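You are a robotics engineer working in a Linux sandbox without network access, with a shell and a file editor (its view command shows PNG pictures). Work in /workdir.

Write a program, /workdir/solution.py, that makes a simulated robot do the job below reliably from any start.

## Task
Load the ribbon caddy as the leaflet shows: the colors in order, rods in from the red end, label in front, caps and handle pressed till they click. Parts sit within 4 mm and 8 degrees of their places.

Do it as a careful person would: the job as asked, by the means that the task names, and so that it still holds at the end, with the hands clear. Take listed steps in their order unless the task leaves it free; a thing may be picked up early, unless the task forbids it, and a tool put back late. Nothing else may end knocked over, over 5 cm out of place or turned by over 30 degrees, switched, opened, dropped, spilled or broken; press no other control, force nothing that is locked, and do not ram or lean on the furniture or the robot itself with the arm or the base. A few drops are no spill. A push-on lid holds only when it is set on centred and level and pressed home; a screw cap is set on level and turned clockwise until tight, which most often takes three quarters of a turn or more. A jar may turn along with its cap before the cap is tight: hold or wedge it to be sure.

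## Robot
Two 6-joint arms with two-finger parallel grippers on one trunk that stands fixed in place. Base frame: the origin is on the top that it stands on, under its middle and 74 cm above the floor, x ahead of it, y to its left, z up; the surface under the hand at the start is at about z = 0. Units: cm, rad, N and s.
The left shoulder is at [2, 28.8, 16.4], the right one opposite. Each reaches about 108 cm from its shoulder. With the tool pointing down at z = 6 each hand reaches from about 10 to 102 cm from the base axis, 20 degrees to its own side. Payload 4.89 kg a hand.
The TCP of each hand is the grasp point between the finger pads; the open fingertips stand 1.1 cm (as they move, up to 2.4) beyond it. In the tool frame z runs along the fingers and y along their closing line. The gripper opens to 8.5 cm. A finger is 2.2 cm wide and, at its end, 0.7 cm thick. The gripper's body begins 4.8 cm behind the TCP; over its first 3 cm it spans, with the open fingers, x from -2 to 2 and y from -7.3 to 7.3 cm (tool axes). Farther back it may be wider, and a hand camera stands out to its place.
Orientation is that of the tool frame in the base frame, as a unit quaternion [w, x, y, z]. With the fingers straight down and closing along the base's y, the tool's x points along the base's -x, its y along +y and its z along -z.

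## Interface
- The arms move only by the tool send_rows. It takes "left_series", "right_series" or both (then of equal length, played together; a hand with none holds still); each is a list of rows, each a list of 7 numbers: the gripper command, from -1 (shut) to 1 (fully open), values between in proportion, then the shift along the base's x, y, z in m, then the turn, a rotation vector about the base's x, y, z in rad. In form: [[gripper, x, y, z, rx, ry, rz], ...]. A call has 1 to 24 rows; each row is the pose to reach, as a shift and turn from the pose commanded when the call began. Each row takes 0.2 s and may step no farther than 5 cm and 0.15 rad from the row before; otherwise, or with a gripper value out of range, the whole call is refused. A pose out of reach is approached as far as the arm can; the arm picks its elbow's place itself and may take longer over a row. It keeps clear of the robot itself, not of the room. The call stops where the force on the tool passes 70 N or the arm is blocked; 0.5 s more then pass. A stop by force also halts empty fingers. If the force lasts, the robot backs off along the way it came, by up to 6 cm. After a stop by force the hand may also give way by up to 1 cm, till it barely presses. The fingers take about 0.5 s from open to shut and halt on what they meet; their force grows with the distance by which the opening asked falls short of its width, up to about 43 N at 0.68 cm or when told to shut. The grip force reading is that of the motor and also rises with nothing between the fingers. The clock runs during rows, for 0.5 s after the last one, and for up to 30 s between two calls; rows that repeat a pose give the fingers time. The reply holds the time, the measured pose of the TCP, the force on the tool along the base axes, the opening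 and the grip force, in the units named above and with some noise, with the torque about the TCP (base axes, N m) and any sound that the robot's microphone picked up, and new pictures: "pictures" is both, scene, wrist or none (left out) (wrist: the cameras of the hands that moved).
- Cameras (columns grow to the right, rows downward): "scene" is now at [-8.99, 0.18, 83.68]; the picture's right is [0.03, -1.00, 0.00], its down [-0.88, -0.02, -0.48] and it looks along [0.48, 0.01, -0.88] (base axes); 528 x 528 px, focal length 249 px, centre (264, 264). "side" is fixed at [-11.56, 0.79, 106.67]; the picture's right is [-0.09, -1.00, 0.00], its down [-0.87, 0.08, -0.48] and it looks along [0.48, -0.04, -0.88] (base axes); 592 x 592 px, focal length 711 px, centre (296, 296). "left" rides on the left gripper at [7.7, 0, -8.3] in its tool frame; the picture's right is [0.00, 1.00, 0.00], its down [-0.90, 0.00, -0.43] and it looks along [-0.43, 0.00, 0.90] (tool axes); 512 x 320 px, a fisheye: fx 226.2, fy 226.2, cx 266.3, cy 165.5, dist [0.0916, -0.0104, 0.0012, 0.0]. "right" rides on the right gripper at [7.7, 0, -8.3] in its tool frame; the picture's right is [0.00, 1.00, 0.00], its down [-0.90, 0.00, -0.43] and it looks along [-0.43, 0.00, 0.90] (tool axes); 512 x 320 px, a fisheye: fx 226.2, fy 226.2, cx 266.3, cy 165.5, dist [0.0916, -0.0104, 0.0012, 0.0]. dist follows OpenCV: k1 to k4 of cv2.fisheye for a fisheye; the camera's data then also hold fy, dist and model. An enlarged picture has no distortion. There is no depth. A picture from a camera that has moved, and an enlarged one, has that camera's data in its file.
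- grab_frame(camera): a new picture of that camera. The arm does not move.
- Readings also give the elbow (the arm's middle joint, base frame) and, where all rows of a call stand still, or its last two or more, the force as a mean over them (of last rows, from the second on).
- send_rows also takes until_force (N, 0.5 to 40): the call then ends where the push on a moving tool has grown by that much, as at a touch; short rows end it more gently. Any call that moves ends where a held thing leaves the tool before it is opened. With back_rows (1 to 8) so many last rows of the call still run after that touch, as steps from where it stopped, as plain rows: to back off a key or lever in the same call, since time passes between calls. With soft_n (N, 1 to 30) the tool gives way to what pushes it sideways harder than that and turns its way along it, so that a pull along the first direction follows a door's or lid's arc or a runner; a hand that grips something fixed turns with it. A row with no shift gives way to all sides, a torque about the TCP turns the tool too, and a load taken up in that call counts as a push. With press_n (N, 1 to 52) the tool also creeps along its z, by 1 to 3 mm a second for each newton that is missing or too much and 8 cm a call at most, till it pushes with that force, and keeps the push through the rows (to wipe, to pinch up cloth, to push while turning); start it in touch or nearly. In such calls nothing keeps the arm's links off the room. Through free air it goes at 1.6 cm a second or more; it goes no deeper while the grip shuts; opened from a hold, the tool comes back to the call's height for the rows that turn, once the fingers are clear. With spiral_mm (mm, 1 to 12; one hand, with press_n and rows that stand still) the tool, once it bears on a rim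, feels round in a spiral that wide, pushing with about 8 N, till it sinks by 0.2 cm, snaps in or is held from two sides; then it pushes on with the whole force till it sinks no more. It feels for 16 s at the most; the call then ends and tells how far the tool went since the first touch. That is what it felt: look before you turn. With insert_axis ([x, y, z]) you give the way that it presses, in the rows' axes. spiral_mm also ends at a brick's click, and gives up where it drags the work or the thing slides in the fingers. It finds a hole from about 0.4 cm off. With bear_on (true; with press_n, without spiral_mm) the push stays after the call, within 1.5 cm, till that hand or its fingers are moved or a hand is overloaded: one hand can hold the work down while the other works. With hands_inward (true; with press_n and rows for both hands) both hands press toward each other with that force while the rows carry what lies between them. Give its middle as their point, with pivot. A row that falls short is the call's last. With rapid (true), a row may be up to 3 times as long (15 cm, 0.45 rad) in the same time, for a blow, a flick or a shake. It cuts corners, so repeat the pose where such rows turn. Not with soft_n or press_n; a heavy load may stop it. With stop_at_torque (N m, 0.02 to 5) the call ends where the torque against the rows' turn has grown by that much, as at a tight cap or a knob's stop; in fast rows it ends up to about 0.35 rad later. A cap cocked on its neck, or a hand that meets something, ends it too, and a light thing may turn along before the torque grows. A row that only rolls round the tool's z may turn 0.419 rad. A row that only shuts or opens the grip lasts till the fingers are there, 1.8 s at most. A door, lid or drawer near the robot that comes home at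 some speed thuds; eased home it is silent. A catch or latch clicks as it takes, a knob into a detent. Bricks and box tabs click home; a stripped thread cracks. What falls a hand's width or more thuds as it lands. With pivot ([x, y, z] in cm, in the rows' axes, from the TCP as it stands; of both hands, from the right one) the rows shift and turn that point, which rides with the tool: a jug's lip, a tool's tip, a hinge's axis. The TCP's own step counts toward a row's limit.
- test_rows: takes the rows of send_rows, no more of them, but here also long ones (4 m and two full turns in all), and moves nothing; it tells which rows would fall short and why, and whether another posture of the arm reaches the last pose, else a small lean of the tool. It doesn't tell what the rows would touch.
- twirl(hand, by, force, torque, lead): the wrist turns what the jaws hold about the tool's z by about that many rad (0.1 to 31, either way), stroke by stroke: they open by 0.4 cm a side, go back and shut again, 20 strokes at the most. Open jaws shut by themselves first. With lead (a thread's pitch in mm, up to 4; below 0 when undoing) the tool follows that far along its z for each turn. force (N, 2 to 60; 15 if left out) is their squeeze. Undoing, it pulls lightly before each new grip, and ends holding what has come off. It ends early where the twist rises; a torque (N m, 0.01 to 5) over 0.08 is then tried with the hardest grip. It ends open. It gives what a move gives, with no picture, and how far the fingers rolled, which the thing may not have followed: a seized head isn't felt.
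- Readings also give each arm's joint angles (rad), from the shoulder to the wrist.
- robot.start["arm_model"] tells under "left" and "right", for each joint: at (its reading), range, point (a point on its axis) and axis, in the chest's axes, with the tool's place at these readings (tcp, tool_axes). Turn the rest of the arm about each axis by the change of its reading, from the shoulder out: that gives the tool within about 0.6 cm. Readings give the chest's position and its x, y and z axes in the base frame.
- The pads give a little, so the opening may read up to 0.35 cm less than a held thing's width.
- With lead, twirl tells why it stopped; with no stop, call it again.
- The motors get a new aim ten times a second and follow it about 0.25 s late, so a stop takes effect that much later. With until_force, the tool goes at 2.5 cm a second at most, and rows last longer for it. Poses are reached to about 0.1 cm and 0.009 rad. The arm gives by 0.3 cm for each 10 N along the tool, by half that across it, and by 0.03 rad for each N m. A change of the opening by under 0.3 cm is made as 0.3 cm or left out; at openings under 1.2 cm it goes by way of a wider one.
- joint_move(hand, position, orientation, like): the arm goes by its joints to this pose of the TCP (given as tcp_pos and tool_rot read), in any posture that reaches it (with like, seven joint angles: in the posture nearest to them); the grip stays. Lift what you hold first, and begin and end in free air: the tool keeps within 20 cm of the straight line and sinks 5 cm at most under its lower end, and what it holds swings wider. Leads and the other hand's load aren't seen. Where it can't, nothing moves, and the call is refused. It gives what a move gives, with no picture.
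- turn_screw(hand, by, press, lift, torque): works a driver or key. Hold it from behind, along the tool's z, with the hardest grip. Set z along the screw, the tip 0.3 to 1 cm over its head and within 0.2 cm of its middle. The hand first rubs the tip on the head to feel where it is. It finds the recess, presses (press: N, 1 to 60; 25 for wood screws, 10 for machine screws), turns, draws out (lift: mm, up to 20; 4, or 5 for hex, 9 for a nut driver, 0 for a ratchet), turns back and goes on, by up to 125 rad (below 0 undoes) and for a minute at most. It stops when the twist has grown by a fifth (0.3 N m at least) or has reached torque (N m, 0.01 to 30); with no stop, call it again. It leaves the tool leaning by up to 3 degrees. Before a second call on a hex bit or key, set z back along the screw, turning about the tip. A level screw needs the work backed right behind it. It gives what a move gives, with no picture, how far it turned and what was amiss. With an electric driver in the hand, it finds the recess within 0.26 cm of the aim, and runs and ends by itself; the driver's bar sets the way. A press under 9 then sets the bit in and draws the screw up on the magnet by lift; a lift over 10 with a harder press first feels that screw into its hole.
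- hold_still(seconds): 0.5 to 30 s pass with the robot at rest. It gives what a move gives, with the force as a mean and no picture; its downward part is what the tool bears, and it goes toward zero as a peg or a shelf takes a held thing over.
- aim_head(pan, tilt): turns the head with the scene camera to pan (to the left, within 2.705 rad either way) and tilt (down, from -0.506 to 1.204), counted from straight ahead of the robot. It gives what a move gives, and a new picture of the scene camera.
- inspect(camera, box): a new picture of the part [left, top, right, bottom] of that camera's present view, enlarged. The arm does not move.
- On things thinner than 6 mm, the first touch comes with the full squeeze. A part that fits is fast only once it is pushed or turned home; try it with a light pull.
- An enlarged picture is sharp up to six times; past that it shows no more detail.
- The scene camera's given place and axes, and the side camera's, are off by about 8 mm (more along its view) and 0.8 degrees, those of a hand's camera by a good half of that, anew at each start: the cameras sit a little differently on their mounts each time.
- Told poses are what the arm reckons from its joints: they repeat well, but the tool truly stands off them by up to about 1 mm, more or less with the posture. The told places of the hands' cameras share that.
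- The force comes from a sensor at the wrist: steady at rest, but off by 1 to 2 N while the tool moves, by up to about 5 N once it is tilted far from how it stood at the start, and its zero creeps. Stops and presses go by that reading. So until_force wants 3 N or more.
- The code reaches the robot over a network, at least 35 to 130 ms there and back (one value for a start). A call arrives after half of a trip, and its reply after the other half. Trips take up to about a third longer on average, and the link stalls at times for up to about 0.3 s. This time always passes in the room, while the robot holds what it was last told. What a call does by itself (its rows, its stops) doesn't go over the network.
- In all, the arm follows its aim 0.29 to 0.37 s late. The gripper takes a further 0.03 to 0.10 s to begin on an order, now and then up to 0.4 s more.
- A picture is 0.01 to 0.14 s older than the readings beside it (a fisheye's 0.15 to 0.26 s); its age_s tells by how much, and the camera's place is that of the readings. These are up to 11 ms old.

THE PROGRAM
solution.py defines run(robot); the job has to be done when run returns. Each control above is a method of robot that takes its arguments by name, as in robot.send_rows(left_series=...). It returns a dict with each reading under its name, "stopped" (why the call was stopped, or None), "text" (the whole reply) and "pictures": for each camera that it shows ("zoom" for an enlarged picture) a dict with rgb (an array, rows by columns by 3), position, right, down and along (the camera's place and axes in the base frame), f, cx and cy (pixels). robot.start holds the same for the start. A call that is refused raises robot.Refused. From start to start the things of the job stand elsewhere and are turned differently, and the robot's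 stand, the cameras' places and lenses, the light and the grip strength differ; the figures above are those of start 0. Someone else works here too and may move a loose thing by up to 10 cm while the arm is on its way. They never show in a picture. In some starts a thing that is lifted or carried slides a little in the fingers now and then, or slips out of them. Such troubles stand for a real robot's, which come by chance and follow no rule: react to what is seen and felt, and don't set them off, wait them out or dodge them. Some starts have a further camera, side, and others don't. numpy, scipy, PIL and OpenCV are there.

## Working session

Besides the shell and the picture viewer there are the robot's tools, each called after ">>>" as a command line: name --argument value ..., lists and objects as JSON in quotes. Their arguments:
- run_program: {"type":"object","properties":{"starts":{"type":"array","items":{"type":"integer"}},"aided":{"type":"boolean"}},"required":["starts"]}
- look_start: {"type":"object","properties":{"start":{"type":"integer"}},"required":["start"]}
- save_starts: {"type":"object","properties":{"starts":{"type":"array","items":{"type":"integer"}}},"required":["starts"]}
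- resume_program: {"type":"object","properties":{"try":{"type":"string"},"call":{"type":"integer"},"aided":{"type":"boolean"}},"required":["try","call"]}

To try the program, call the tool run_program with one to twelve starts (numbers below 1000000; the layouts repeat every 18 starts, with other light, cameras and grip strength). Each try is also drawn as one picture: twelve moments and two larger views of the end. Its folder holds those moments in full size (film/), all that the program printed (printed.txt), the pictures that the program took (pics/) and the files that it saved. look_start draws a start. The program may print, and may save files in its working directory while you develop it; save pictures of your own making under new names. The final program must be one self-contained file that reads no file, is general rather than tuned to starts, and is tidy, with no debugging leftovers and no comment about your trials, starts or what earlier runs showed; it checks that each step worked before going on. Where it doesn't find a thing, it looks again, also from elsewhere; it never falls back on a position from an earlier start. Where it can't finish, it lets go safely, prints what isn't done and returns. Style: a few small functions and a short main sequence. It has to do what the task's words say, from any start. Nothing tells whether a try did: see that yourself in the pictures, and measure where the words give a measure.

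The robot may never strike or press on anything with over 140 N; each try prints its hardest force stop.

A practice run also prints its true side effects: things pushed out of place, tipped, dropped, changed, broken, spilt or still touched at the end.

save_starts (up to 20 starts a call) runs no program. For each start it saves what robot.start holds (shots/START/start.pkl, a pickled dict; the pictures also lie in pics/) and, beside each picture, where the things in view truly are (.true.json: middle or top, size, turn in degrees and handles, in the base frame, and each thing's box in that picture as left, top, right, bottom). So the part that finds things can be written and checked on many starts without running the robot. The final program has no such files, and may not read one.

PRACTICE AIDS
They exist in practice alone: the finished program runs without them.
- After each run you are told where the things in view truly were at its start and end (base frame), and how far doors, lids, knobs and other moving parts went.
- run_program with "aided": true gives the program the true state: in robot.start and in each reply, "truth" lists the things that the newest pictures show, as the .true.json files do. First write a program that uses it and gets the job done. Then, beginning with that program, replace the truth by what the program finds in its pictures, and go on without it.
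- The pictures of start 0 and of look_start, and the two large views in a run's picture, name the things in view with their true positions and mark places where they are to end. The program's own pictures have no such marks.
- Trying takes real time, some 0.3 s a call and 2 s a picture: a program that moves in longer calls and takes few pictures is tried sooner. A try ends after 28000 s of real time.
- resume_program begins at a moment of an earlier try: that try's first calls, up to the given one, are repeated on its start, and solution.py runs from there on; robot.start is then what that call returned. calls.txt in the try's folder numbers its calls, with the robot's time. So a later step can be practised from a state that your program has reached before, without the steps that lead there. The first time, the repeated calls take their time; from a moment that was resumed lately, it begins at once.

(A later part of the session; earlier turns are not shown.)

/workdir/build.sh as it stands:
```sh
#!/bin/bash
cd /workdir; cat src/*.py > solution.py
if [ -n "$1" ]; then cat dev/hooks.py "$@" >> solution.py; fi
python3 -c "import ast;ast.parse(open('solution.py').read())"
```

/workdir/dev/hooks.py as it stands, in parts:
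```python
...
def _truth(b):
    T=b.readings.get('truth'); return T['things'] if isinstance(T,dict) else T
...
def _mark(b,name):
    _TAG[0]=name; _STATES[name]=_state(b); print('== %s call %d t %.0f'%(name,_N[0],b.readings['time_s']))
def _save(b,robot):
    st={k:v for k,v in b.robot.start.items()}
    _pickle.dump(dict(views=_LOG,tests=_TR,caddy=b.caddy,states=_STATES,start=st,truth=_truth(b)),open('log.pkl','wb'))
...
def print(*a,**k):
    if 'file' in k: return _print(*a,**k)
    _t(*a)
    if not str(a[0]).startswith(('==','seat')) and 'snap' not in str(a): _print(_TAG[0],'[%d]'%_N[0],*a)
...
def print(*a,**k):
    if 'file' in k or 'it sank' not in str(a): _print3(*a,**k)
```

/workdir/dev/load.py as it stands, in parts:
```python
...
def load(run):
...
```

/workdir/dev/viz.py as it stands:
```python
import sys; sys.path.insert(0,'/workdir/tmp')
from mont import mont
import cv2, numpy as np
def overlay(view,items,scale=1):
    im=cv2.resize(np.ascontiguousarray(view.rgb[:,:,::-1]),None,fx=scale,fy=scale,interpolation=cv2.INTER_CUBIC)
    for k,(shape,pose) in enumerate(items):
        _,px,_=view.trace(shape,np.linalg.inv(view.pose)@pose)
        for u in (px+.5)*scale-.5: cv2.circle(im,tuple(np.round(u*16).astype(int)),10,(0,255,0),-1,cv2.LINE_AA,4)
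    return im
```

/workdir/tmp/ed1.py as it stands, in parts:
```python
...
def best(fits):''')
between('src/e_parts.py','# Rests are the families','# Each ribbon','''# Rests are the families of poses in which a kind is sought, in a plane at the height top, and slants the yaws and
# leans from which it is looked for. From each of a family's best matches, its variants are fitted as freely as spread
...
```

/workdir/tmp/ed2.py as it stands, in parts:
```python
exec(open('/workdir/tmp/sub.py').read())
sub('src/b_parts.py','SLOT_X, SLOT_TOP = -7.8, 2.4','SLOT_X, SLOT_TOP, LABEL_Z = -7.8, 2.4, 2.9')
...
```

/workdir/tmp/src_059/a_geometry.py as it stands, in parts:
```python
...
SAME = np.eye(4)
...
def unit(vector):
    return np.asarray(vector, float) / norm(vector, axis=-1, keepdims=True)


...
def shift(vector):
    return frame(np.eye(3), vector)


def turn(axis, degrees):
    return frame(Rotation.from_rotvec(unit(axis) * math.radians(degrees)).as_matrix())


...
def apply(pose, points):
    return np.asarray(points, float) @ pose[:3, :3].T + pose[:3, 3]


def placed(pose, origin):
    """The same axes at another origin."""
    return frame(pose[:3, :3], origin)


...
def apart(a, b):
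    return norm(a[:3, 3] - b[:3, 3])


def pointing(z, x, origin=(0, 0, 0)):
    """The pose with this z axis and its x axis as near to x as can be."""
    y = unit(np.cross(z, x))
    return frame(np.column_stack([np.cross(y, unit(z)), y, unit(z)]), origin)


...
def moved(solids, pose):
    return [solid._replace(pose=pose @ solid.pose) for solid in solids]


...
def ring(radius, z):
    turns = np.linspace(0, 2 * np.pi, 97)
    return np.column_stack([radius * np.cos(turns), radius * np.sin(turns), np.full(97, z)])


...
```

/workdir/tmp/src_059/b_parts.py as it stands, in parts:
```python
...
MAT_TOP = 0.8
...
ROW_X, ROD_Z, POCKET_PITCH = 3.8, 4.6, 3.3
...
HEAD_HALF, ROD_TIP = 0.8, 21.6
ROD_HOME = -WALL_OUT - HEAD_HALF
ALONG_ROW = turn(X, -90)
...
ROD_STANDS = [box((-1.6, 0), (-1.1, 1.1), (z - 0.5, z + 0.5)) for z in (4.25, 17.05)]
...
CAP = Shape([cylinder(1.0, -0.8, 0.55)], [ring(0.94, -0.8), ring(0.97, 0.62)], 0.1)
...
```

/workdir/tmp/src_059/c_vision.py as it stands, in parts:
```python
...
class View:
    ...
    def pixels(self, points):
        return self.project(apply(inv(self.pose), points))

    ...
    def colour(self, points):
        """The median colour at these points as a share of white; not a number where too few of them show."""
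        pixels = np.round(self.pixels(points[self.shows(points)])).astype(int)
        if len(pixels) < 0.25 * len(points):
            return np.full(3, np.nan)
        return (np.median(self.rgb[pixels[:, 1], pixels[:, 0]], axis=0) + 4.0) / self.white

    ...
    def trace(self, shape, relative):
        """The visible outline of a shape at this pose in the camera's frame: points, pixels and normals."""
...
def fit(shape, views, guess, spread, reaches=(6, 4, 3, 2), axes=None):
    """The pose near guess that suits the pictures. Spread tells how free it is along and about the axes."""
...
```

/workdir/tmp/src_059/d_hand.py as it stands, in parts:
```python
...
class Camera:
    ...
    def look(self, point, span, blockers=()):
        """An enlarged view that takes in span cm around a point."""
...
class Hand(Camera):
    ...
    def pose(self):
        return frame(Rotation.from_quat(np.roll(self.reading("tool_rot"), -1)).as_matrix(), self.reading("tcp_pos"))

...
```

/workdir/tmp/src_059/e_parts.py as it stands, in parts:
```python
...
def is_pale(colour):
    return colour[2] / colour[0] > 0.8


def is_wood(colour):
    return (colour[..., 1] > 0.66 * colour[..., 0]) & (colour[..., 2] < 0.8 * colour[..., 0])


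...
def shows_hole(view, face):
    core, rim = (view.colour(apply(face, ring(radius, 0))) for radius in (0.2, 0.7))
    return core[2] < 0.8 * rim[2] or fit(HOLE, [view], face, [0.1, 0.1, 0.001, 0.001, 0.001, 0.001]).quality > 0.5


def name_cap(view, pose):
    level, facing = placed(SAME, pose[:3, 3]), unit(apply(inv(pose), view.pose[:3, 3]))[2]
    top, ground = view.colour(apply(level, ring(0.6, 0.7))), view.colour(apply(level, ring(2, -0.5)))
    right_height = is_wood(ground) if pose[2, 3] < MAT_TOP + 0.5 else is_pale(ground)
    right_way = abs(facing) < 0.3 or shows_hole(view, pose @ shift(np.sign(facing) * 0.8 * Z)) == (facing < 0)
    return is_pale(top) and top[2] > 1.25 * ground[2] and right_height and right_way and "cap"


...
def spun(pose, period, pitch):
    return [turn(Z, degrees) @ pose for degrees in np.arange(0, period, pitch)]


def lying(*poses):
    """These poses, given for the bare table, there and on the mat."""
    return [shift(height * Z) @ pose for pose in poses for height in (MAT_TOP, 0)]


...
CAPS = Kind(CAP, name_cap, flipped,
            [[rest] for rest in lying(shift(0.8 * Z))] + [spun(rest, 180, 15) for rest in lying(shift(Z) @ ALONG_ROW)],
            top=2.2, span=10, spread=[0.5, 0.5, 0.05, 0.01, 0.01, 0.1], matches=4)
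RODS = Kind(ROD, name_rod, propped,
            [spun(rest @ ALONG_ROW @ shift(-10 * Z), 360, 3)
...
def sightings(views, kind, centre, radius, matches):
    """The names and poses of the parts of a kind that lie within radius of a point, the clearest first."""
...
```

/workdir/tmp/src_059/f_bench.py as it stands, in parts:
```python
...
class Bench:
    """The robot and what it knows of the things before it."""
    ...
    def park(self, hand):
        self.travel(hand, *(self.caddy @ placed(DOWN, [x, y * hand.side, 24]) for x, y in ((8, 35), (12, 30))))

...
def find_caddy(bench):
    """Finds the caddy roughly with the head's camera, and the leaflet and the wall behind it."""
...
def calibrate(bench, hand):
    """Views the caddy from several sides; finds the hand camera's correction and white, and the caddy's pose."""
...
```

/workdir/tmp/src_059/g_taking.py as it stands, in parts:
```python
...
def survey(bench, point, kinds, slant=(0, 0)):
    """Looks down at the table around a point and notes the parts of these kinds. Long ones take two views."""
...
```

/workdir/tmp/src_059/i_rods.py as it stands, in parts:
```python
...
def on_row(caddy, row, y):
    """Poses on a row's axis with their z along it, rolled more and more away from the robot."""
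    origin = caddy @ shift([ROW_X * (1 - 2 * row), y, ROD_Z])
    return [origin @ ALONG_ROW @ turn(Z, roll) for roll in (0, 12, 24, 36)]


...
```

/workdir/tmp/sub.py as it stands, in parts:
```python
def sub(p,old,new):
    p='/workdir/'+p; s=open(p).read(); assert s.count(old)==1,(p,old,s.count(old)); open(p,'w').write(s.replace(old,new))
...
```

View /workdir/runs/060_start600/film.png

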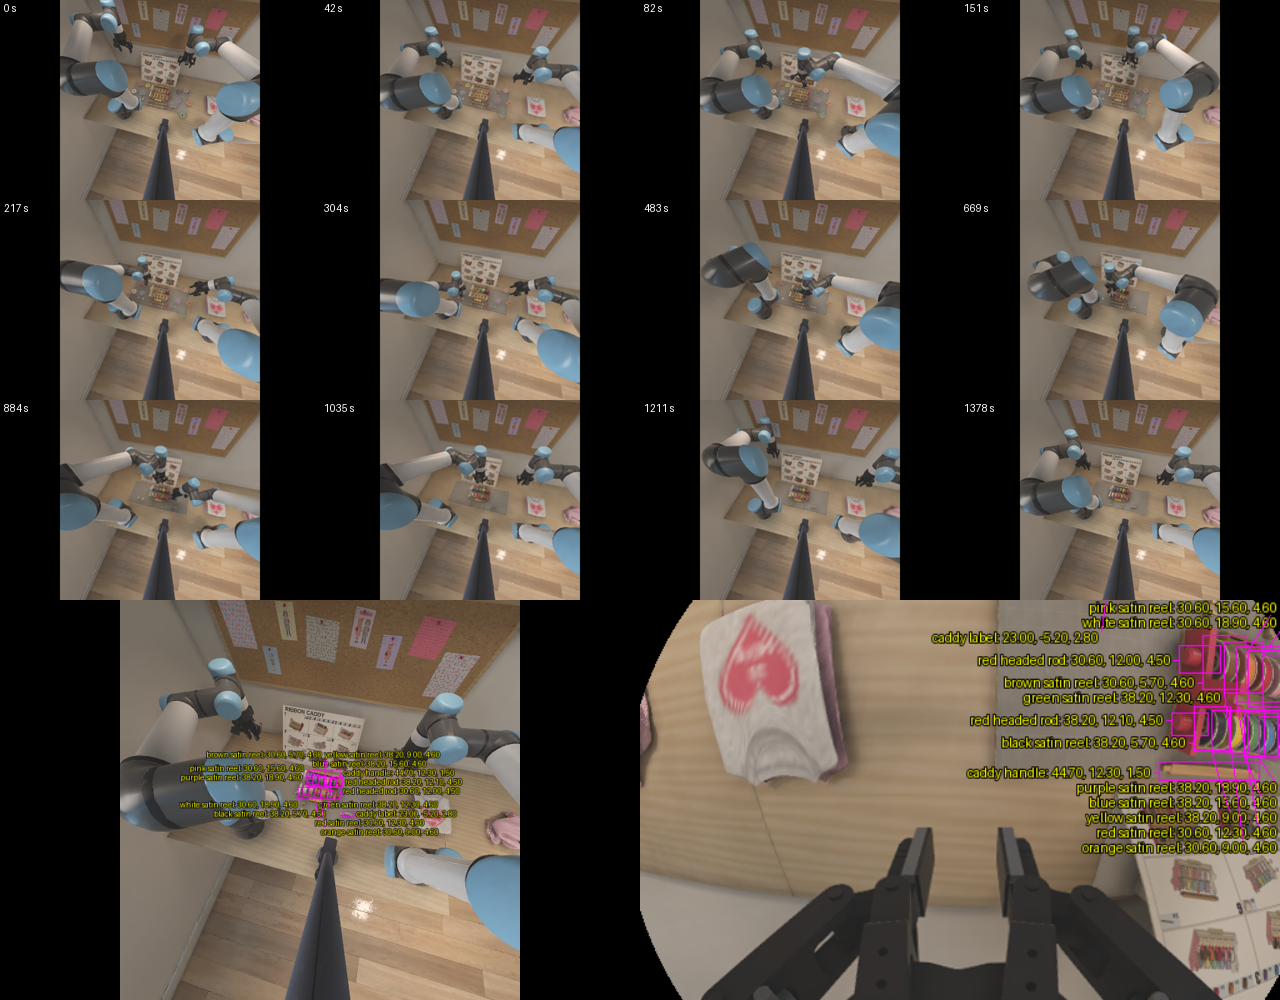

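```bash
cd /workdir && cp solution.py tmp/solution_060.py && rm -rf tmp/src_060 && cp -r src tmp/src_060 && ls runs/060_start600 && ls runs/060_start600/pics | tail -50 | tr '\n' ' ' && grep -n "left the tool" runs/060_start600/calls.txt | cut -c1-300; wc -l runs/060_start600/calls.txt; sed -n 470,476p runs/060_start600/calls.txt | cut -c1-250; cat dev/hooks.py; cat dev/lab2.py
```

```text
calls.txt
film
film.png
pics
printed.txt
solution.py
793_zoom.json 793_zoom.png 796_zoom.json 796_zoom.png 799_zoom.json 799_zoom.png 802_zoom.json 802_zoom.png 805_zoom.json 805_zoom.png 808_zoom.json 808_zoom.png 811_zoom.json 811_zoom.png 815_zoom.json 815_zoom.png 818_zoom.json 818_zoom.png 821_zoom.json 821_zoom.png 824_zoom.json 824_zoom.png 827_zoom.json 827_zoom.png 830_zoom.json 830_zoom.png 833_zoom.json 833_zoom.png 836_zoom.json 836_zoom.png 839_zoom.json 839_zoom.png 842_zoom.json 842_zoom.png 849_zoom.json 849_zoom.png 854_zoom.json 854_zoom.png 857_zoom.json 857_zoom.png 860_zoom.json 860_zoom.png 864_zoom.json 864_zoom.png 867_zoom.json 867_zoom.png 870_zoom.json 870_zoom.png 888_zoom.json 888_zoom.png 837 runs/060_start600/calls.txt
470 845.7 s send_rows
471 846.9 s send_rows
472 848.0 s send_rows
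473 849.2 s send_rows
474 849.4 s test_rows
475 852.9 s send_rows
476 853.0 s test_rows

# ================= development hooks
import pickle as _pickle, inspect as _inspect, traceback as _tb
_TR=[]; _LOG=[]; _TAG=['']; _N=[0]; _B=[None]
np.set_printoptions(precision=2,suppress=True,linewidth=200)
_look=Camera.look
def _truth(b):
    T=b.readings.get('truth'); return T['things'] if isinstance(T,dict) else T
def _look2(self,point,span,blockers=()):
    v=_look(self,point,span,blockers); b=self.bench
    _LOG.append(dict(tag=_inspect.stack()[1].function,step=_TAG[0],call=_N[0],cam=self.name,rgb=v.rgb,pose=v.pose,focal=v.focal,centre=v.centre,blockers=[tuple(x) for x in v.blockers],point=np.array(point),
        truth=_truth(b),tools={h.name:h.pose for h in b.hands},grips={h.name:h.grip for h in b.hands},openings={h.name:h.reading('opening') for h in b.hands},caddy=getattr(self,'caddy',None),time=b.readings['time_s'],corr=self.correction,white=self.white))
    return v
Camera.look=_look2
_call=Bench.call
def _call2(self,control,**k):
    _N[0]+=1; _B[0]=self
    r=_call(self,control,**k)
    if control=='test_rows' and 'fall short' in r['text']:
        h=self.left if 'left_series' in k else self.right
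        _TR.append(dict(call=_N[0],hand=h.name,q=h.reading('joint angles'),pose=h.pose,rows=list(k.values())[0],text=r['text'],other=self.other(h).reading('joint angles')))
    snd=[(a,r[a]) for a in r if 'sound' in a or 'heard' in a]
    if snd: print('  [%d] sound'%_N[0],snd)
    if r.get('stopped') and 'as much as' not in r['stopped']: print('  [%d] stopped'%_N[0],r['stopped'])
    return r
Bench.call=_call2
def _state(b):
    return dict(caddy=b.caddy,fixtures=[tuple(x) for x in b.fixtures],parts=[(p.pose,p.place,p.seated) for p in b.parts],call=_N[0],
        hands=[dict(correction=h.correction,white=h.white,caddy=h.caddy,width=h.width,grip=h.grip,held_width=h.held_width,picked_at=h.picked_at,mount=h.mount,load=b.parts.index(h.load) if h.load else None) for h in b.hands])
_STATES={}
def _mark(b,name):
    _TAG[0]=name; _STATES[name]=_state(b); print('== %s call %d t %.0f'%(name,_N[0],b.readings['time_s']))
def _save(b,robot):
    st={k:v for k,v in b.robot.start.items()}
    _pickle.dump(dict(views=_LOG,tests=_TR,caddy=b.caddy,states=_STATES,start=st,truth=_truth(b)),open('log.pkl','wb'))
def _wrap(name,after):
    f=globals()[name]
    def g(*a,**k):
        r=f(*a,**k); after(r,*a,**k); return r
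    globals()[name]=g
_OUT=open('trace.txt','w')
def _t(*a): print('[%d]'%_N[0],*a,file=_OUT,flush=True)
_cl=check_load
def check_load(hand,*a,**k):
    g=hand.grip; r=_cl(hand,*a,**k); _t('load',hand.name,'moved',(hand.grip-g)[:3,3],np.degrees(rotvec(hand.grip@inv(g))),'at',hand.grip[:3,3]); return r
_sc=sight_cap
def sight_cap(hand):
    g=hand.grip; _sc(hand); _t('load cap moved',(hand.grip-g)[:3,3])
_fing=Hand.fingers
def _fing2(self,w,**k):
    r=_fing(self,w,**k)
    if w==0: _t('shut',self.name,r,self.reading('finger_force'),self.reading('wrist_force'),'%.2f'%self.pose[2,3])
    return r
Hand.fingers=_fing2
_push=Hand.push
def _push2(self,goal,*a,**k):
    r=_push(self,goal,*a,**k); _t('push',self.name,_inspect.stack()[1].function,'left %.2f'%r,'F',np.array(self.reading('wrist_force'))); return r
Hand.push=_push2
_wrap('refit_caddy',lambda r,v,g:_t('caddy %.2f'%r.quality,(r.pose-g)[:3,3],'%.2f'%np.degrees(rotvec(r.pose@inv(g))[2])))
_fit=fit
def fit(*a,**k):
    r=_fit(*a,**k)
    if _inspect.stack()[1].function=='check_seat': _t('seat %.2f %.2f'%(r.quality,apart(r.pose,a[2])))
    return r
_wrap('sight_tip',lambda r,*a:_t('tip',r))
_wrap('locate',lambda r,s,v,g,*a,**k:_t('locate',[n for n,x in globals().items() if x is s][0],'%.2f'%r.quality,(r.pose-g)[:3,3]))
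_wrap('take_stock',lambda r,b:_t('missing',[p.name for p in b.parts if p.pose is None]))
_print=print
def print(*a,**k):
    if 'file' in k: return _print(*a,**k)
    _t(*a)
    if not str(a[0]).startswith(('==','seat')) and 'snap' not in str(a): _print(_TAG[0],'[%d]'%_N[0],*a)
_persist=persist
def persist(b,step,*a):
    _mark(b,(a[1][0].name+(str(sum(p.seated for p in a[1])) if len(a[1])>1 else '')) if a else 'stock'); return _persist(b,step,*a)
_run=run
def run(robot):
    try: _run(robot)
    finally: _mark(_B[0],'end'); _save(_B[0],robot); _print('clicks',_B[0].clicks)

_RESUME=None
def _bench(robot,run,name):
    """restore the state of an earlier run"""
    L=_pickle.load(open('/workdir/runs/%s/log.pkl'%run,'rb')); now=dict(robot.start)
    class R:
        start=L['start']
        def __getattr__(s,a): return getattr(robot,a)
    b=Bench(R()); b.readings.update(now); S=L['states'][name]
    b.caddy=S['caddy']; b.fixtures=[Solid(*x) for x in S['fixtures']]
    for p,(a,c,d) in zip(b.parts,S['parts']): p.pose,p.place,p.seated=a,c,d
    for h,s in zip(b.hands,S['hands']):
        for k,v in s.items(): setattr(h,k,v if k!='load' or v is None else b.parts[v])
    _N[0]=S['call']; return b
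_print3=print
def print(*a,**k):
    if 'file' in k or 'it sank' not in str(a): _print3(*a,**k)

def _lab(b):
    b.head.look(apply(b.caddy,[-8,-8,2]),50)
    return [(apply(inv(b.caddy),t['centre']).round(1).tolist(),t['tilt'],t['yaw']) for t in _truth(b) if 'label' in t['name']]
def _drop(b,spot,yaw,lean,roll):
    h=b.right; b.park(b.left); L=b.label; L.seated=False; seat=L.pose; h.width=2
    g=next(face_grips(h,seat)).pose
    L.pose=None; b.travel(h,shift(5*Z)@g); h.move(g); h.grasp(L,seat,0.2); h.lift(5)
    b.travel(h,b.caddy@shift(spot)@turn(Z,yaw)@turn(Y,lean)@turn(X,roll)@inv(b.caddy)@placed(seat,b.caddy[:3,3])@inv(h.grip),margin=-1)
    h.fingers(4); b.call('hold_still',seconds=1); recover(b)
_RUN,_DROPS='050_start406',[([-8,-1,9],0,0,0),([-12,-8,8],70,30,0),([-10.5,0,6],0,-20,0)]
def run(robot):
    b=_bench(robot,_RUN,'label'); _B[0]=b; b.label.pose=None
    try:
        for d in [None]+_DROPS:
            if d: _drop(b,*d)
            n=_N[0]; print('trial',d,_lab(b))
            persist(b,seat_one,seat_label,[b.label]); b.park(b.right); print('  result',_lab(b),_N[0]-n)
    except Trouble as e: print('GAVE UP',e,_lab(b))
    finally: _mark(b,'end'); _save(b,robot)
FAR_TILES=[]; NEAR_TILES=[(-11,18),(-11,-18),(-12,0)]
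```

```bash
cd /workdir && awk '{print}' runs/060_start600/calls.txt | sed -n 495,580p | awk '{printf "%s:%s:%s  ", $1,$2,substr($4,1,4)}'; echo; ls runs/060_start600/pics | grep png | awk -F_ '$1>520' | tr '\n' ' '; cat tmp/l6.py
```

```text
495:883.6:insp  496:884.9:test  497:888.2:send  498:888.2:insp  499:889.1:test  500:891.0:send  501:894.9:send  502:895.9:send  503:897.0:send  504:898.3:send  505:898.4:test  506:900.8:send  507:902.9:send  508:903.0:test  509:907.7:send  510:907.8:insp  511:908.9:send  512:908.9:insp  513:910.9:send  514:913.0:send  515:914.1:send  516:915.1:send  517:916.2:send  518:917.2:send  519:918.3:send  520:919.4:send  521:920.5:send  522:921.7:send  523:923.0:send  524:923.1:test  525:927.8:send  526:927.8:insp  527:928.9:test  528:932.3:send  529:932.4:insp  530:933.3:test  531:935.2:send  532:939.1:send  533:940.1:send  534:941.2:send  535:942.5:send  536:942.5:test  537:944.8:send  538:946.7:send  539:946.9:test  540:949.6:send  541:950.6:send  542:951.6:send  543:952.9:send  544:953.0:test  545:956.3:send  546:956.4:test  547:960.7:send  548:960.8:test  549:964.7:send  550:964.7:insp  551:965.0:test  552:968.8:send  553:969.0:test  554:972.8:send  555:972.9:insp  556:973.1:test  557:975.8:send  558:975.8:insp  559:979.0:test  560:982.9:send  561:982.9:insp  562:983.6:test  563:987.5:send  564:987.5:insp  565:989.4:test  566:991.6:send  567:991.7:insp  568:992.6:test  569:996.9:send  570:996.9:insp  571:999.1:test  572:1002.0:send  573:1002.0:insp  574:1003.1:test  575:1006.2:send  576:1006.2:insp  577:1007.1:test  578:1010.4:send  579:1010.5:insp  580:1015.4:test  
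527_zoom.png 533_zoom.png 535_zoom.png 540_zoom.png 544_zoom.png 547_zoom.png 559_zoom.png 561_zoom.png 575_zoom.png 579_zoom.png 600_zoom.png 605_zoom.png 608_zoom.png 612_zoom.png 615_zoom.png 618_zoom.png 621_zoom.png 624_zoom.png 627_zoom.png 630_zoom.png 637_zoom.png 643_zoom.png 646_zoom.png 649_zoom.png 652_zoom.png 655_zoom.png 658_zoom.png 661_zoom.png 664_zoom.png 667_zoom.png 670_zoom.png 673_zoom.png 676_zoom.png 679_zoom.png 682_zoom.png 686_zoom.png 689_zoom.png 692_zoom.png 695_zoom.png 698_zoom.png 701_zoom.png 708_zoom.png 713_zoom.png 716_zoom.png 719_zoom.png 722_zoom.png 726_zoom.png 729_zoom.png 732_zoom.png 735_zoom.png 738_zoom.png 741_zoom.png 744_zoom.png 747_zoom.png 750_zoom.png 753_zoom.png 756_zoom.png 759_zoom.png 762_zoom.png 765_zoom.png 768_zoom.png 772_zoom.png 779_zoom.png 784_zoom.png 787_zoom.png 790_zoom.png 793_zoom.png 796_zoom.png 799_zoom.png 802_zoom.png 805_zoom.png 808_zoom.png 811_zoom.png 815_zoom.png 818_zoom.png 821_zoom.png 824_zoom.png 827_zoom.png 830_zoom.png 833_zoom.png 836_zoom.png 839_zoom.png 842_zoom.png 849_zoom.png 854_zoom.png 857_zoom.png 860_zoom.png 864_zoom.png 867_zoom.png 870_zoom.png 888_zoom.png exec(open('/workdir/dev/load.py').read())
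L=load(sys.argv[1]); ims=[]
lo,hi=int(sys.argv[2]),int(sys.argv[3])
for d in L['views']:
    if d['cam']=='scene' or not lo<=d['call']<=hi: continue
    T=[(x['centre'],x['tilt'],x['yaw']) for x in d['truth'] or [] if 'label' in x['name']]
    if d['tag']=='regard' and abs(d['point'][2]-4)<.5: continue
    print(d['call'],d['tag'],d['cam'],T)
    im=cv2.resize(d['rgb'][...,::-1],(300,300),interpolation=cv2.INTER_AREA).copy(); cv2.putText(im,'%d %s'%(d['call'],d['tag']),(3,15),0,.5,(0,255,0),1); ims.append(im)
while len(ims)%5: ims.append(ims[0]*0)
cv2.imwrite('tmp/a.png',np.vstack([np.hstack(ims[k:k+5]) for k in range(0,len(ims),5)]))
```

```bash
cd /workdir && python3 - <<'E'
import cv2,numpy as np
ims=[]
for n in (559,561,575,579,600,605,608,612,708,713,779,784):
    im=cv2.imread('runs/060_start600/pics/%d_zoom.png'%n); print(im.shape,end=' ')
    im=cv2.resize(im,(400,400),interpolation=cv2.INTER_AREA); cv2.putText(im,str(n),(3,15),0,.5,(0,255,0),1); ims.append(im)
cv2.imwrite('tmp/a.png',np.vstack([np.hstack(ims[k:k+4]) for k in range(0,12,4)]))
E
```

```text
(512, 512, 3) (512, 512, 3) (512, 512, 3) (512, 512, 3) (512, 512, 3) (512, 512, 3) (512, 512, 3) (512, 512, 3) (512, 512, 3) (512, 512, 3) (512, 512, 3) (512, 512, 3) 
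```

View /workdir/tmp/a.png

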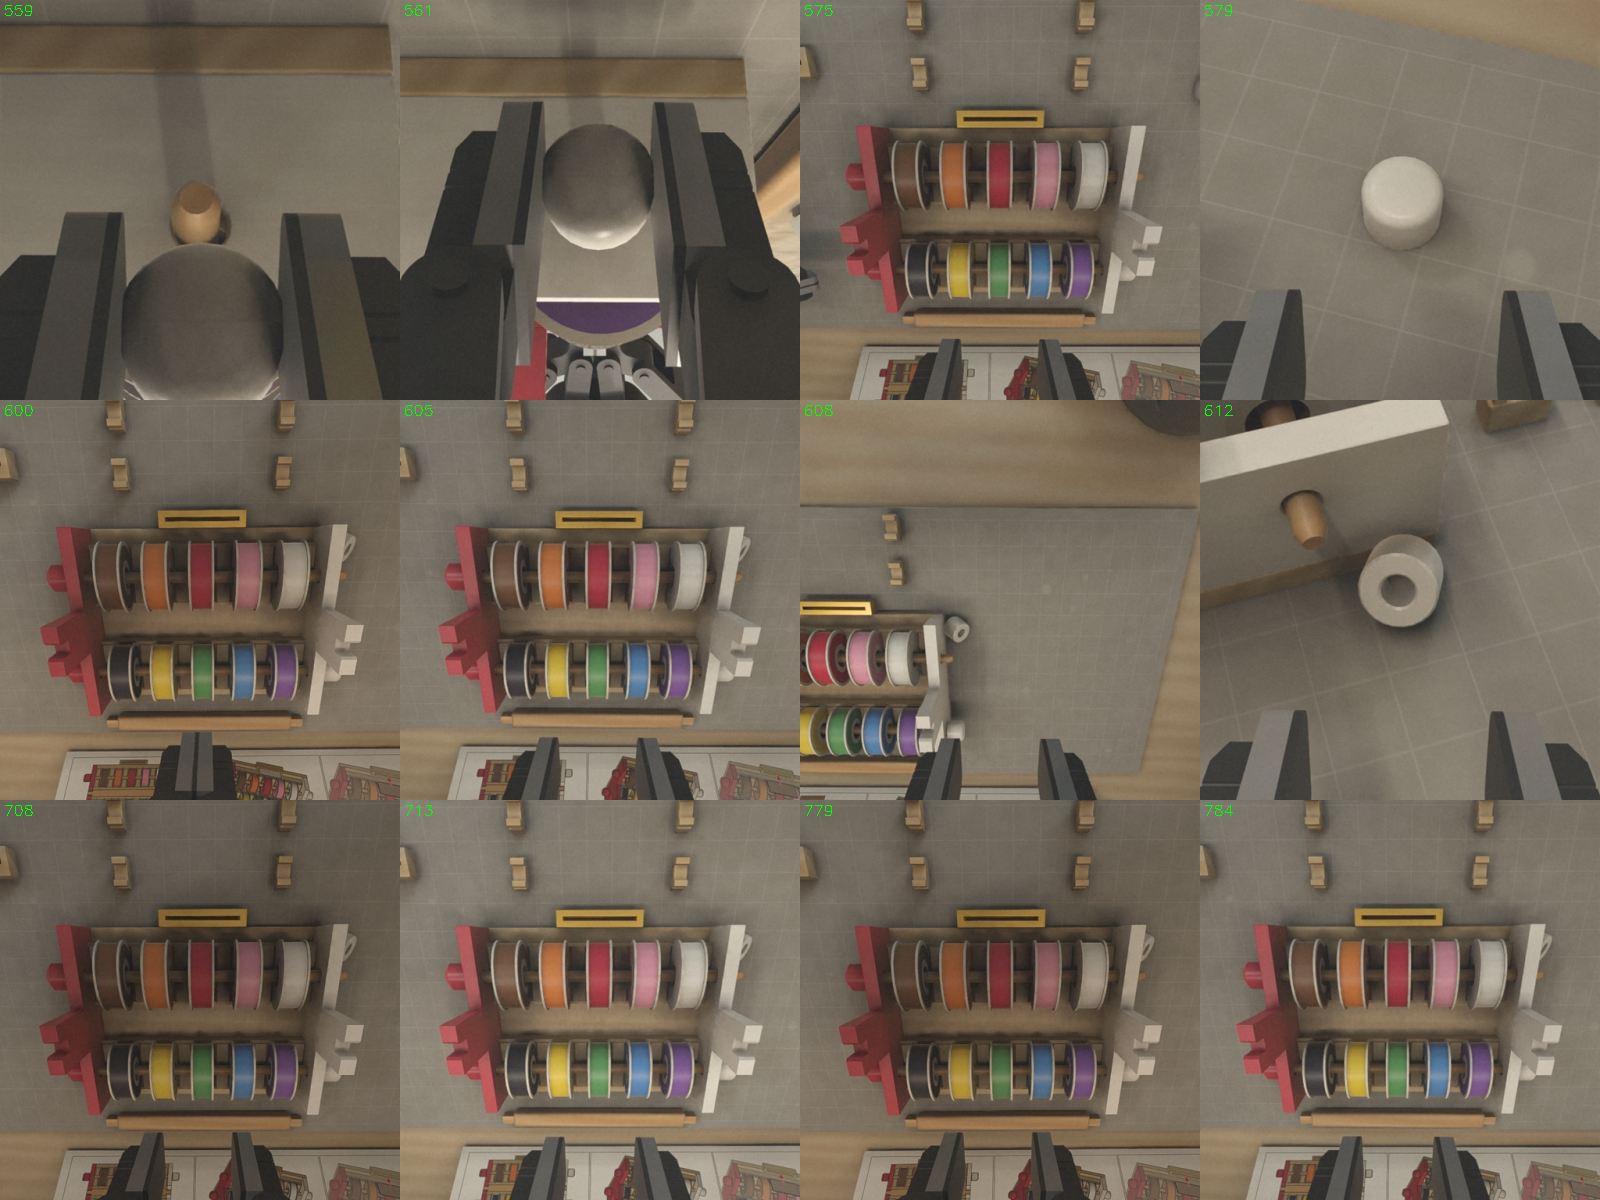

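>>> save_starts --starts '[600]'

```text
shots/600: start.pkl, pics/000_scene.true.json, pics/000_right.true.json, pics/000_left.true.json, pics/000_side.true.json
```

```bash
cd /workdir && cat dev/load.py tmp/sub.py && cat > dev/lab4.py <<'E'

def _caps(b):
    b.head.look(apply(b.caddy,[-4,14,2]),50)
    return [(apply(inv(b.caddy),t['centre']).round(2).tolist(),t['tilt'],t['yaw']) for t in _truth(b) if 'cap' in t['name']]
def _restock(robot,start):
    S=_pickle.load(open('/workdir/shots/%d/start.pkl'%start,'rb')); now=dict(robot.start)
    class R:
        start=S
        def __getattr__(s,a): return getattr(robot,a)
    b=Bench(R()); b.readings.update(now); _B[0]=b
    find_caddy(b)
    for h in b.hands: b.park(h)
    for h in b.hands: calibrate(b,h); b.park(h)
    for i,r in enumerate(b.reels): r.seated,r.pose=True,b.caddy@shift([ROW_X if i<5 else -ROW_X,(i%5-2)*POCKET_PITCH,ROD_Z])@ALONG_ROW
    for i,r in enumerate(b.rods): r.seated,r.pose=True,on_row(b.caddy,i,ROD_HOME)[0]
    b.caps[0].seated,b.caps[0].pose=True,on_row(b.caddy,0,ROD_HOME+ROD_TIP)[0]
    for x in (-11,-14.6): b.fixtures+=moved(ROD_STANDS,pointing(Y,Z,[x,-10.6,2.4]))
    return b
def run(robot):
    b=_restock(robot,600); _mark(b,'restocked')
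    try:
        print(_caps(b)); print([t for t in _truth(b) if 'cap' in t['name']])
        for sl in ((0,0),(45,20),(90,20)):
            survey(b,apply(b.caddy,[-4,14,2]),[CAPS],sl); print(b.caps[1].pose is not None and inv(b.caddy)@b.caps[1].pose)
    finally: _mark(b,'end'); _save(b,robot)
E
./build.sh dev/lab4.py
```

```text
import sys,pickle,glob,os
sys.path.insert(0,'/workdir/dev'); sys.path.insert(0,'/workdir/tmp')
exec(''.join(open(f).read() for f in sorted(glob.glob('/workdir/src/*.py'))))
from viz import overlay, mont
np.set_printoptions(precision=3,suppress=True,linewidth=200)
def load(run):
    L=pickle.load(open(f'/workdir/runs/{run}/log.pkl','rb'))
    for d in L['views']:
        d['view']=View(d['rgb'],d['pose'],d['focal'],d['centre'],[Solid(*b) for b in d['blockers']])
    W={}
    for d in L['views']:
        if 'white' in d: d['view'].white=d['white']
        elif d['cam']!='scene' and d['tag']!='calibrate' and 'black reel' in L['states']:
            h=d['cam']
            if h not in W:
                S=L['states']['black reel']; corr=S['hands'][h=='right']['correction']
                wall = apply(S['caddy'] @ shift([0, WALL_OUT - 0.5, WALL_TOP]), np.linspace(-6.5 * X, 6.5 * X))
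                W[h]=np.nanmedian([e['view'].colour(apply(e['pose']@inv(e['pose']@corr),wall)) for e in L['views'] if e['tag']=='calibrate' and e['cam']==h],axis=0)
            d['view'].white=W[h]
    return L
def recal(L):
    for h in('left','right'):
        V=[d['view'] for d in L['views'] if d['tag'] in('calibrate','cal') and d['cam']==h]
        if not V: continue
        c,s=solve_mount(V,L['caddy'])
        for d in L['views']:
            if d['cam']==h and d['tag'] not in('calibrate','cal'): d['view'].pose=d['view'].pose@inv(d['corr'])@c
def true_of(d,key):
    return [t for t in (d['truth'] or []) if key in t['name']]
def sub(p,old,new):
    p='/workdir/'+p; s=open(p).read(); assert s.count(old)==1,(p,old,s.count(old)); open(p,'w').write(s.replace(old,new))
def between(p,a,b,new):
    p='/workdir/'+p; s=open(p).read(); i=s.index(a); j=s.index(b,i) if b else len(s); open(p,'w').write(s[:i]+new+s[j:])
```

>>> resume_program --try "060_start600" --call 549 --aided true

```text
start 600: the program ran to its end; ended at 1041 s after 52 calls; force stops 0; side effects: none; picture: runs/062_start600/film.png
truly, at the start (base frame, cm): purple satin reel middle [31.5, -8.6, 1.7], turned 94.0 degrees; blue satin reel middle [31.2, 31.5, 1.7], turned 147.0 degrees; green satin reel middle [17.2, -15.3, 1.4], turned 79.0 degrees; yellow satin reel middle [42.0, 28.8, 1.7], turned -90.0 degrees; black satin reel middle [42.7, -6.7, 1.7], turned -109.0 degrees; white satin reel middle [31.0, 41.1, 1.7], turned 65.0 degrees; pink satin reel middle [46.0, -15.1, 1.7], turned 169.0 degrees; red satin reel middle [41.6, 37.2, 1.7], turned -143.0 degrees; orange satin reel middle [31.4, -20.1, 1.6], turned 93.0 degrees; brown satin reel middle [19.9, 41.8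, 1.7], turned -176.0 degrees; red headed rod middle [23.6, 12.1, 2.4], turned -180.0 degrees; red headed rod middle [20.0, 12.1, 2.4], turned -180.0 degrees; caddy label middle [23.0, -5.2, 2.8], turned -90.0 degrees; white rod cap middle [24.5, 28.5, 1.6], turned 57.0 degrees; white rod cap middle [24.7, 33.3, 1.6], turned -150.0 degrees; caddy handle middle [44.7, 12.3, 1.5], turned -90.0 degrees
truly, at the end (base frame, cm): purple satin reel middle [38.2, 18.9, 4.6], turned -180.0 degrees; blue satin reel middle [38.2, 15.6, 4.6], turned -180.0 degrees; green satin reel middle [38.2, 12.3, 4.6], turned -180.0 degrees; yellow satin reel middle [38.2, 9.0, 4.6], turned -180.0 degrees; black satin reel middle [38.2, 5.7, 4.6], turned -180.0 degrees; white satin reel middle [30.6, 18.9, 4.6], turned 0.0 degrees; pink satin reel middle [30.6, 15.6, 4.6], turned -180.0 degrees; red satin reel middle [30.6, 12.3, 4.6], turned -180.0 degrees; orange satin reel middle [30.6, 9.0, 4.6], turned -180.0 degrees; brown satin reel middle [30.6, 5.7, 4.6], turned 0.0 degrees; red headed rod middle [30.6, 12.0, 4.5], turned -180.0 degrees; red headed rod middle [38.2, 12.1, 4.5], turned -180.0 degrees; caddy label middle [23.0, -5.2, 2.8], turned -90.0 degrees; white rod cap middle [28.6, 23.3, 1.9], turned -17.0 degrees; white rod cap middle [38.2, 23.1, 4.5], turned -180.0 degrees; caddy handle middle [44.7, 12.3, 1.5], turned -90.0 degrees
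restocked [43] [([-5.8, 11.0, 1.85], 128, -17.0), ([3.8, 10.79, 4.45], 90, -180.0)]
restocked [43] [{'name': 'white rod cap', 'centre': [28.6, 23.3, 1.9], 'size': [2.0, 2.0, 1.6], 'yaw': -17.0, 'tilt': 128, 'foot_top_z': [0.5, 3.4]}, {'name': 'white rod cap', 'centre': [38.2, 23.1, 4.5], 'size': [2.0, 2.0, 1.6], 'yaw': -180.0, 'tilt': 90, 'foot_top_z': [3.1, 5.9]}]
restocked [46] False
restocked [49] False
restocked [52] [[ 0.96 -0.26  0.   -5.6 ]
 [ 0.26  0.96 -0.   10.96]
 [-0.    0.    1.    1.54]
 [ 0.    0.    0.    1.  ]]
```

```bash
cd /workdir && export OMP_NUM_THREADS=1 OPENBLAS_NUM_THREADS=1 && python3 - <<'E'
exec(open('/workdir/tmp/sub.py').read())
sub('src/e_parts.py','''            [[rest] for rest in lying(shift(0.8 * Z))] + [spun(rest, 180, 15) for rest in lying(shift(Z) @ ALONG_ROW)],
''','''            [[rest] for rest in lying(shift(0.8 * Z))] + [spun(rest, 180, 15) for rest in lying(shift(Z) @ ALONG_ROW)]
            + [spun(shift((MAT_TOP + 1.08) * Z) @ turn(X, 128), 360, 15)],
''')
E
cat > tmp/c1.py <<'E'
exec(open('/workdir/dev/load.py').read())
import time
L=load('062_start600'); ims=[]
for d in L['views']:
    if d['tag']!='regard': continue
    v=d['view']; t=time.time()
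    s=sightings([v],CAPS,d['point'],12,4)
    for n,p in s: print(d['call'],n,(inv(L['caddy'])@p)[:3,3],p[:3,2],'q %.2f'%fit(CAP,[v],p,CAPS.spread,axes=SAME).quality)
    print('t %.1f'%(time.time()-t))
E
python3 tmp/c1.py; ls runs | tail -30 | tr '\n' ' '; cat dev/viz.py tmp/viz.py 2>/dev/null | head -30
```

```text
t 2.6
t 2.1
52 cap [-5.825 10.907  1.851] [-0.325 -0.716 -0.618] q 0.74
t 1.4
054_start406 055_start406 056_start406 057_start406 058_start406 059_start500 059_start501 059_start502 059_start503 059_start504 059_start505 059_start506 059_start507 059_start508 059_start509 059_start510 059_start511 060_start600 060_start601 060_start602 060_start603 060_start604 060_start605 060_start606 060_start607 060_start608 060_start609 060_start610 060_start611 062_start600 import sys; sys.path.insert(0,'/workdir/tmp')
from mont import mont
import cv2, numpy as np
def overlay(view,items,scale=1):
    im=cv2.resize(np.ascontiguousarray(view.rgb[:,:,::-1]),None,fx=scale,fy=scale,interpolation=cv2.INTER_CUBIC)
    for k,(shape,pose) in enumerate(items):
        _,px,_=view.trace(shape,np.linalg.inv(view.pose)@pose)
        for u in (px+.5)*scale-.5: cv2.circle(im,tuple(np.round(u*16).astype(int)),10,(0,255,0),-1,cv2.LINE_AA,4)
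    return im
```

```bash
cd /workdir && export OMP_NUM_THREADS=1 OPENBLAS_NUM_THREADS=1 && cat > tmp/c2.py <<'E'
exec(open('/workdir/dev/load.py').read())
L=load('062_start600'); ims=[]
T=L['caddy']@pointing([-0.325,-0.716,-0.618],Z,[-5.82,10.93,1.85])
for d in L['views']:
    if d['tag']!='regard': continue
    v=d['view']
    f=fit(CAP,[v],T,CAPS.spread,axes=SAME)
    level=placed(SAME,f.pose[:3,3])
    print(d['call'],'q %.2f'%f.quality,(f.pose-T)[:3,3],name_cap(v,f.pose),v.colour(apply(level,ring(.6,.7))),v.colour(apply(level,ring(2,-.5))),unit(apply(inv(f.pose),v.pose[:3,3]))[2], len(v.trace(CAP,inv(v.pose)@f.pose)[0]))
    im=overlay(v,[(CAP,f.pose)],4); u=(v.pixels(T[:3,3])*4).astype(int); ims.append(im[u[1]-200:u[1]+200,u[0]-200:u[0]+200])
cv2.imwrite('tmp/a.png',np.hstack(ims))
E
python3 tmp/c2.py
```

```text
46 q 0.72 [-0.008 -0.016  0.013] False [0.536 0.537 0.538] [0.539 0.532 0.526] -0.6310837319502179 111
49 q 0.71 [-0.01   0.018  0.02 ] False [0.453 0.46  0.453] [0.5   0.493 0.495] -0.6375744597564321 113
52 q 0.74 [-0.008 -0.001  0.021] cap [0.708 0.69  0.683] [0.536 0.532 0.52 ] -0.9433467403088646 110
```

View /workdir/tmp/a.png

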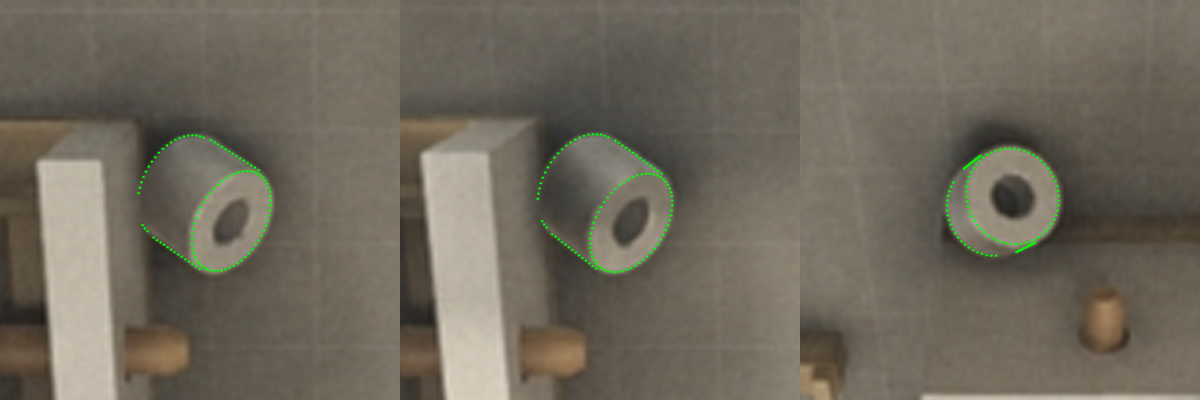

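```bash
cd /workdir && export OMP_NUM_THREADS=1 OPENBLAS_NUM_THREADS=1 && cat > tmp/c3.py <<'E'
exec(open('/workdir/dev/load.py').read())
rows=[]
for run in sys.argv[1:]:
    L=load(run); S=L['states']['black reel']; caps=[p[0] for p in S['parts'][12:14] if p[0] is not None]
    for d in L['views']:
        if d['tag']!='regard' or d['step']!='stock' or abs(apply(inv(S['caddy']),d['point'])[1])<5: continue
        v=d['view']
        def ident(view,pose):
            level, facing = placed(SAME, pose[:3, 3]), unit(apply(inv(pose), view.pose[:3, 3]))[2]
            top, ground = view.colour(apply(level, ring(0.6, 0.7))), view.colour(apply(level, ring(2, -0.5)))
            rh = is_wood(ground) if pose[2, 3] < MAT_TOP + 0.5 else is_pale(ground)
            rw = abs(facing) < 0.3 or shows_hole(view, pose @ shift(np.sign(facing) * 0.8 * Z)) == (facing < 0)
            q=fit(CAP,[view],pose,CAPS.spread,(2,),axes=SAME).quality
            true=min([apart(pose,c) for c in caps]+[9])
            if is_pale(top) and rh and rw: print(run[-3:],d['call'],'q %.2f ratio %.2f top %.2f facing %.2f up %.2f d %.1f'%(q,top[2]/ground[2],top[2],facing,pose[2,2],true),apply(inv(S['caddy']),pose[:3,3]).round(1))
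            return name_cap(view,pose)
        sightings([v],CAPS._replace(identify=ident),d['point'],12,4)
E
timeout 500 python3 tmp/c3.py 059_start50{0,1,2,3,4,5,6,7} > tmp/c3.txt; wc -l tmp/c3.txt; awk '$12>1.5' tmp/c3.txt | sort -k4 -n -r | head -40; echo; awk '$12<=1.5' tmp/c3.txt | sort -k6 -n | head -50
```

```text
99 tmp/c3.txt

503 31 q 0.46 ratio 0.26 top 0.29 facing -0.88 up -1.00 d 9.0 [-1.6 32.   1.5]
506 31 q 0.55 ratio 0.28 top 0.26 facing -0.93 up -1.00 d 9.0 [-5.4 34.4  1.5]
507 64 q 0.48 ratio 0.29 top 0.27 facing -0.90 up -1.00 d 9.0 [ -3.3 -16.9   1.5]
501 34 q 0.51 ratio 0.30 top 0.29 facing -0.92 up -1.00 d 7.8 [-3.9 17.2  1.6]
506 34 q 0.48 ratio 0.30 top 0.29 facing -0.88 up -1.00 d 9.0 [-0.8 21.5  1.5]
501 64 q 0.49 ratio 0.31 top 0.24 facing -0.90 up -1.00 d 9.0 [ -2.8 -14.8   1.6]
502 34 q 0.46 ratio 0.31 top 0.32 facing -0.88 up -1.00 d 9.0 [-1.4 15.6  1.5]
503 34 q 0.49 ratio 0.33 top 0.33 facing -0.91 up -1.00 d 8.2 [-3.4 18.9  1.5]
500 64 q 0.50 ratio 0.34 top 0.29 facing -0.88 up -0.62 d 9.0 [ -4.6 -16.7   1.8]
503 34 q 0.45 ratio 0.34 top 0.33 facing 0.40 up -0.00 d 8.0 [-3.5 19.   1.7]
503 64 q 0.46 ratio 0.34 top 0.33 facing -0.88 up -1.00 d 9.0 [ -1.  -16.7   1.5]
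500 64 q 0.49 ratio 0.36 top 0.31 facing -0.92 up -1.00 d 9.0 [ -4.6 -16.7   1.6]
500 58 q 0.50 ratio 0.37 top 0.34 facing -0.99 up -1.00 d 9.0 [  5.4 -33.6   1.6]
501 31 q 0.49 ratio 0.37 top 0.39 facing -0.91 up -0.62 d 9.0 [ 0.2 27.5  1.8]
504 31 q 0.48 ratio 0.37 top 0.36 facing 0.96 up 1.00 d 9.0 [-15.2  31.4   1.6]
504 64 q 0.49 ratio 0.37 top 0.30 facing -0.88 up -0.62 d 9.0 [ -1.1 -17.2   1.8]
506 64 q 0.49 ratio 0.37 top 0.33 facing -0.99 up -1.00 d 9.0 [-16.7 -22.1   1.5]
503 55 q 0.46 ratio 0.38 top 0.32 facing -0.90 up -1.00 d 9.0 [ 14.4 -26.6   1.5]
504 64 q 0.48 ratio 0.38 top 0.32 facing -0.89 up -1.00 d 9.0 [ -1.  -16.7   1.5]
507 61 q 0.49 ratio 0.38 top 0.35 facing -0.93 up -1.00 d 9.0 [-15.2 -23.7   1.5]
504 34 q 0.50 ratio 0.39 top 0.38 facing 0.98 up 1.00 d 9.0 [-0.4 17.8  1.5]
504 55 q 0.48 ratio 0.39 top 0.35 facing -0.91 up -1.00 d 9.0 [ 11.6 -28.7   1.5]
500 25 q 0.45 ratio 0.40 top 0.36 facing 0.99 up 1.00 d 9.0 [-1.5 16.7  1.6]
507 34 q 0.47 ratio 0.41 top 0.41 facing -0.88 up -1.00 d 9.0 [-1.  17.4  1.5]
502 31 q 0.48 ratio 0.44 top 0.46 facing -0.89 up -0.62 d 9.0 [-2.2 30.6  1.8]
502 64 q 0.48 ratio 0.44 top 0.46 facing -0.89 up -1.00 d 9.0 [ -1.7 -20.7   1.5]
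501 34 q 0.49 ratio 0.45 top 0.43 facing -0.86 up -0.62 d 7.9 [-3.8 17.3  1.8]
503 64 q 0.52 ratio 0.45 top 0.42 facing -0.90 up -0.62 d 9.0 [ -1.  -17.2   1.7]
507 64 q 0.49 ratio 0.45 top 0.42 facing -0.89 up -0.62 d 9.0 [ -3.3 -17.    1.8]
506 64 q 0.53 ratio 0.46 top 0.42 facing -0.91 up -0.62 d 9.0 [ -1.  -17.2   1.7]
506 34 q 0.53 ratio 0.48 top 0.46 facing -0.91 up -0.62 d 9.0 [-0.8 21.5  1.8]
503 34 q 0.50 ratio 0.53 top 0.52 facing -0.88 up -0.62 d 8.3 [-3.3 18.5  1.7]
504 64 q 0.51 ratio 0.55 top 0.46 facing 0.86 up 0.61 d 9.0 [ -1.1 -17.3   1.8]
500 61 q 0.48 ratio 0.56 top 0.32 facing -0.93 up -1.00 d 9.0 [-10.5 -24.8   1.6]
505 61 q 0.47 ratio 0.57 top 0.34 facing -0.24 up -0.01 d 9.0 [ -9.8 -31.5   1.6]
501 61 q 0.47 ratio 0.58 top 0.30 facing -0.99 up -1.00 d 9.0 [-18.  -31.3   1.6]
505 61 q 0.48 ratio 0.58 top 0.34 facing 0.96 up 1.00 d 9.0 [ -9.6 -32.1   1.4]
505 61 q 0.51 ratio 0.59 top 0.35 facing -0.81 up -0.62 d 9.0 [ -9.7 -31.6   1.7]
506 61 q 0.49 ratio 0.61 top 0.30 facing -0.99 up -1.00 d 9.0 [-16.5 -31.5   1.5]
505 34 q 0.54 ratio 0.62 top 0.55 facing -0.92 up -0.62 d 9.0 [ 0.8 17.2  1.7]
507 64 q 0.53 ratio 0.62 top 0.58 facing 0.88 up 0.62 d 9.0 [ -3.3 -17.    1.8]
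503 64 q 0.46 ratio 0.66 top 0.34 facing -0.88 up -1.00 d 9.0 [ -1.6 -25.    0.7]
504 55 q 0.50 ratio 0.67 top 0.60 facing 0.87 up 0.62 d 9.0 [ 11.7 -28.7   1.8]
507 61 q 0.46 ratio 0.67 top 0.36 facing -0.90 up -1.00 d 9.0 [ -4.1 -29.7   0.7]
504 61 q 0.57 ratio 0.71 top 0.31 facing 0.01 up 0.00 d 9.0 [-19.4 -44.6   1.7]
501 55 q 0.46 ratio 0.72 top 0.24 facing -0.98 up -1.00 d 9.0 [  8.5 -19.3   1.6]
504 61 q 0.49 ratio 0.72 top 0.31 facing 0.09 up -0.02 d 9.0 [-19.3 -44.6   1.7]
500 58 q 0.47 ratio 0.74 top 0.33 facing -0.92 up -1.00 d 9.0 [ 14.3 -29.4   0.7]
502 64 q 0.52 ratio 0.75 top 0.78 facing -0.91 up -0.62 d 9.0 [ -1.7 -20.7   1.8]
503 55 q 0.46 ratio 0.75 top 0.32 facing 0.21 up -0.01 d 9.0 [  5.8 -11.2   1.7]
```

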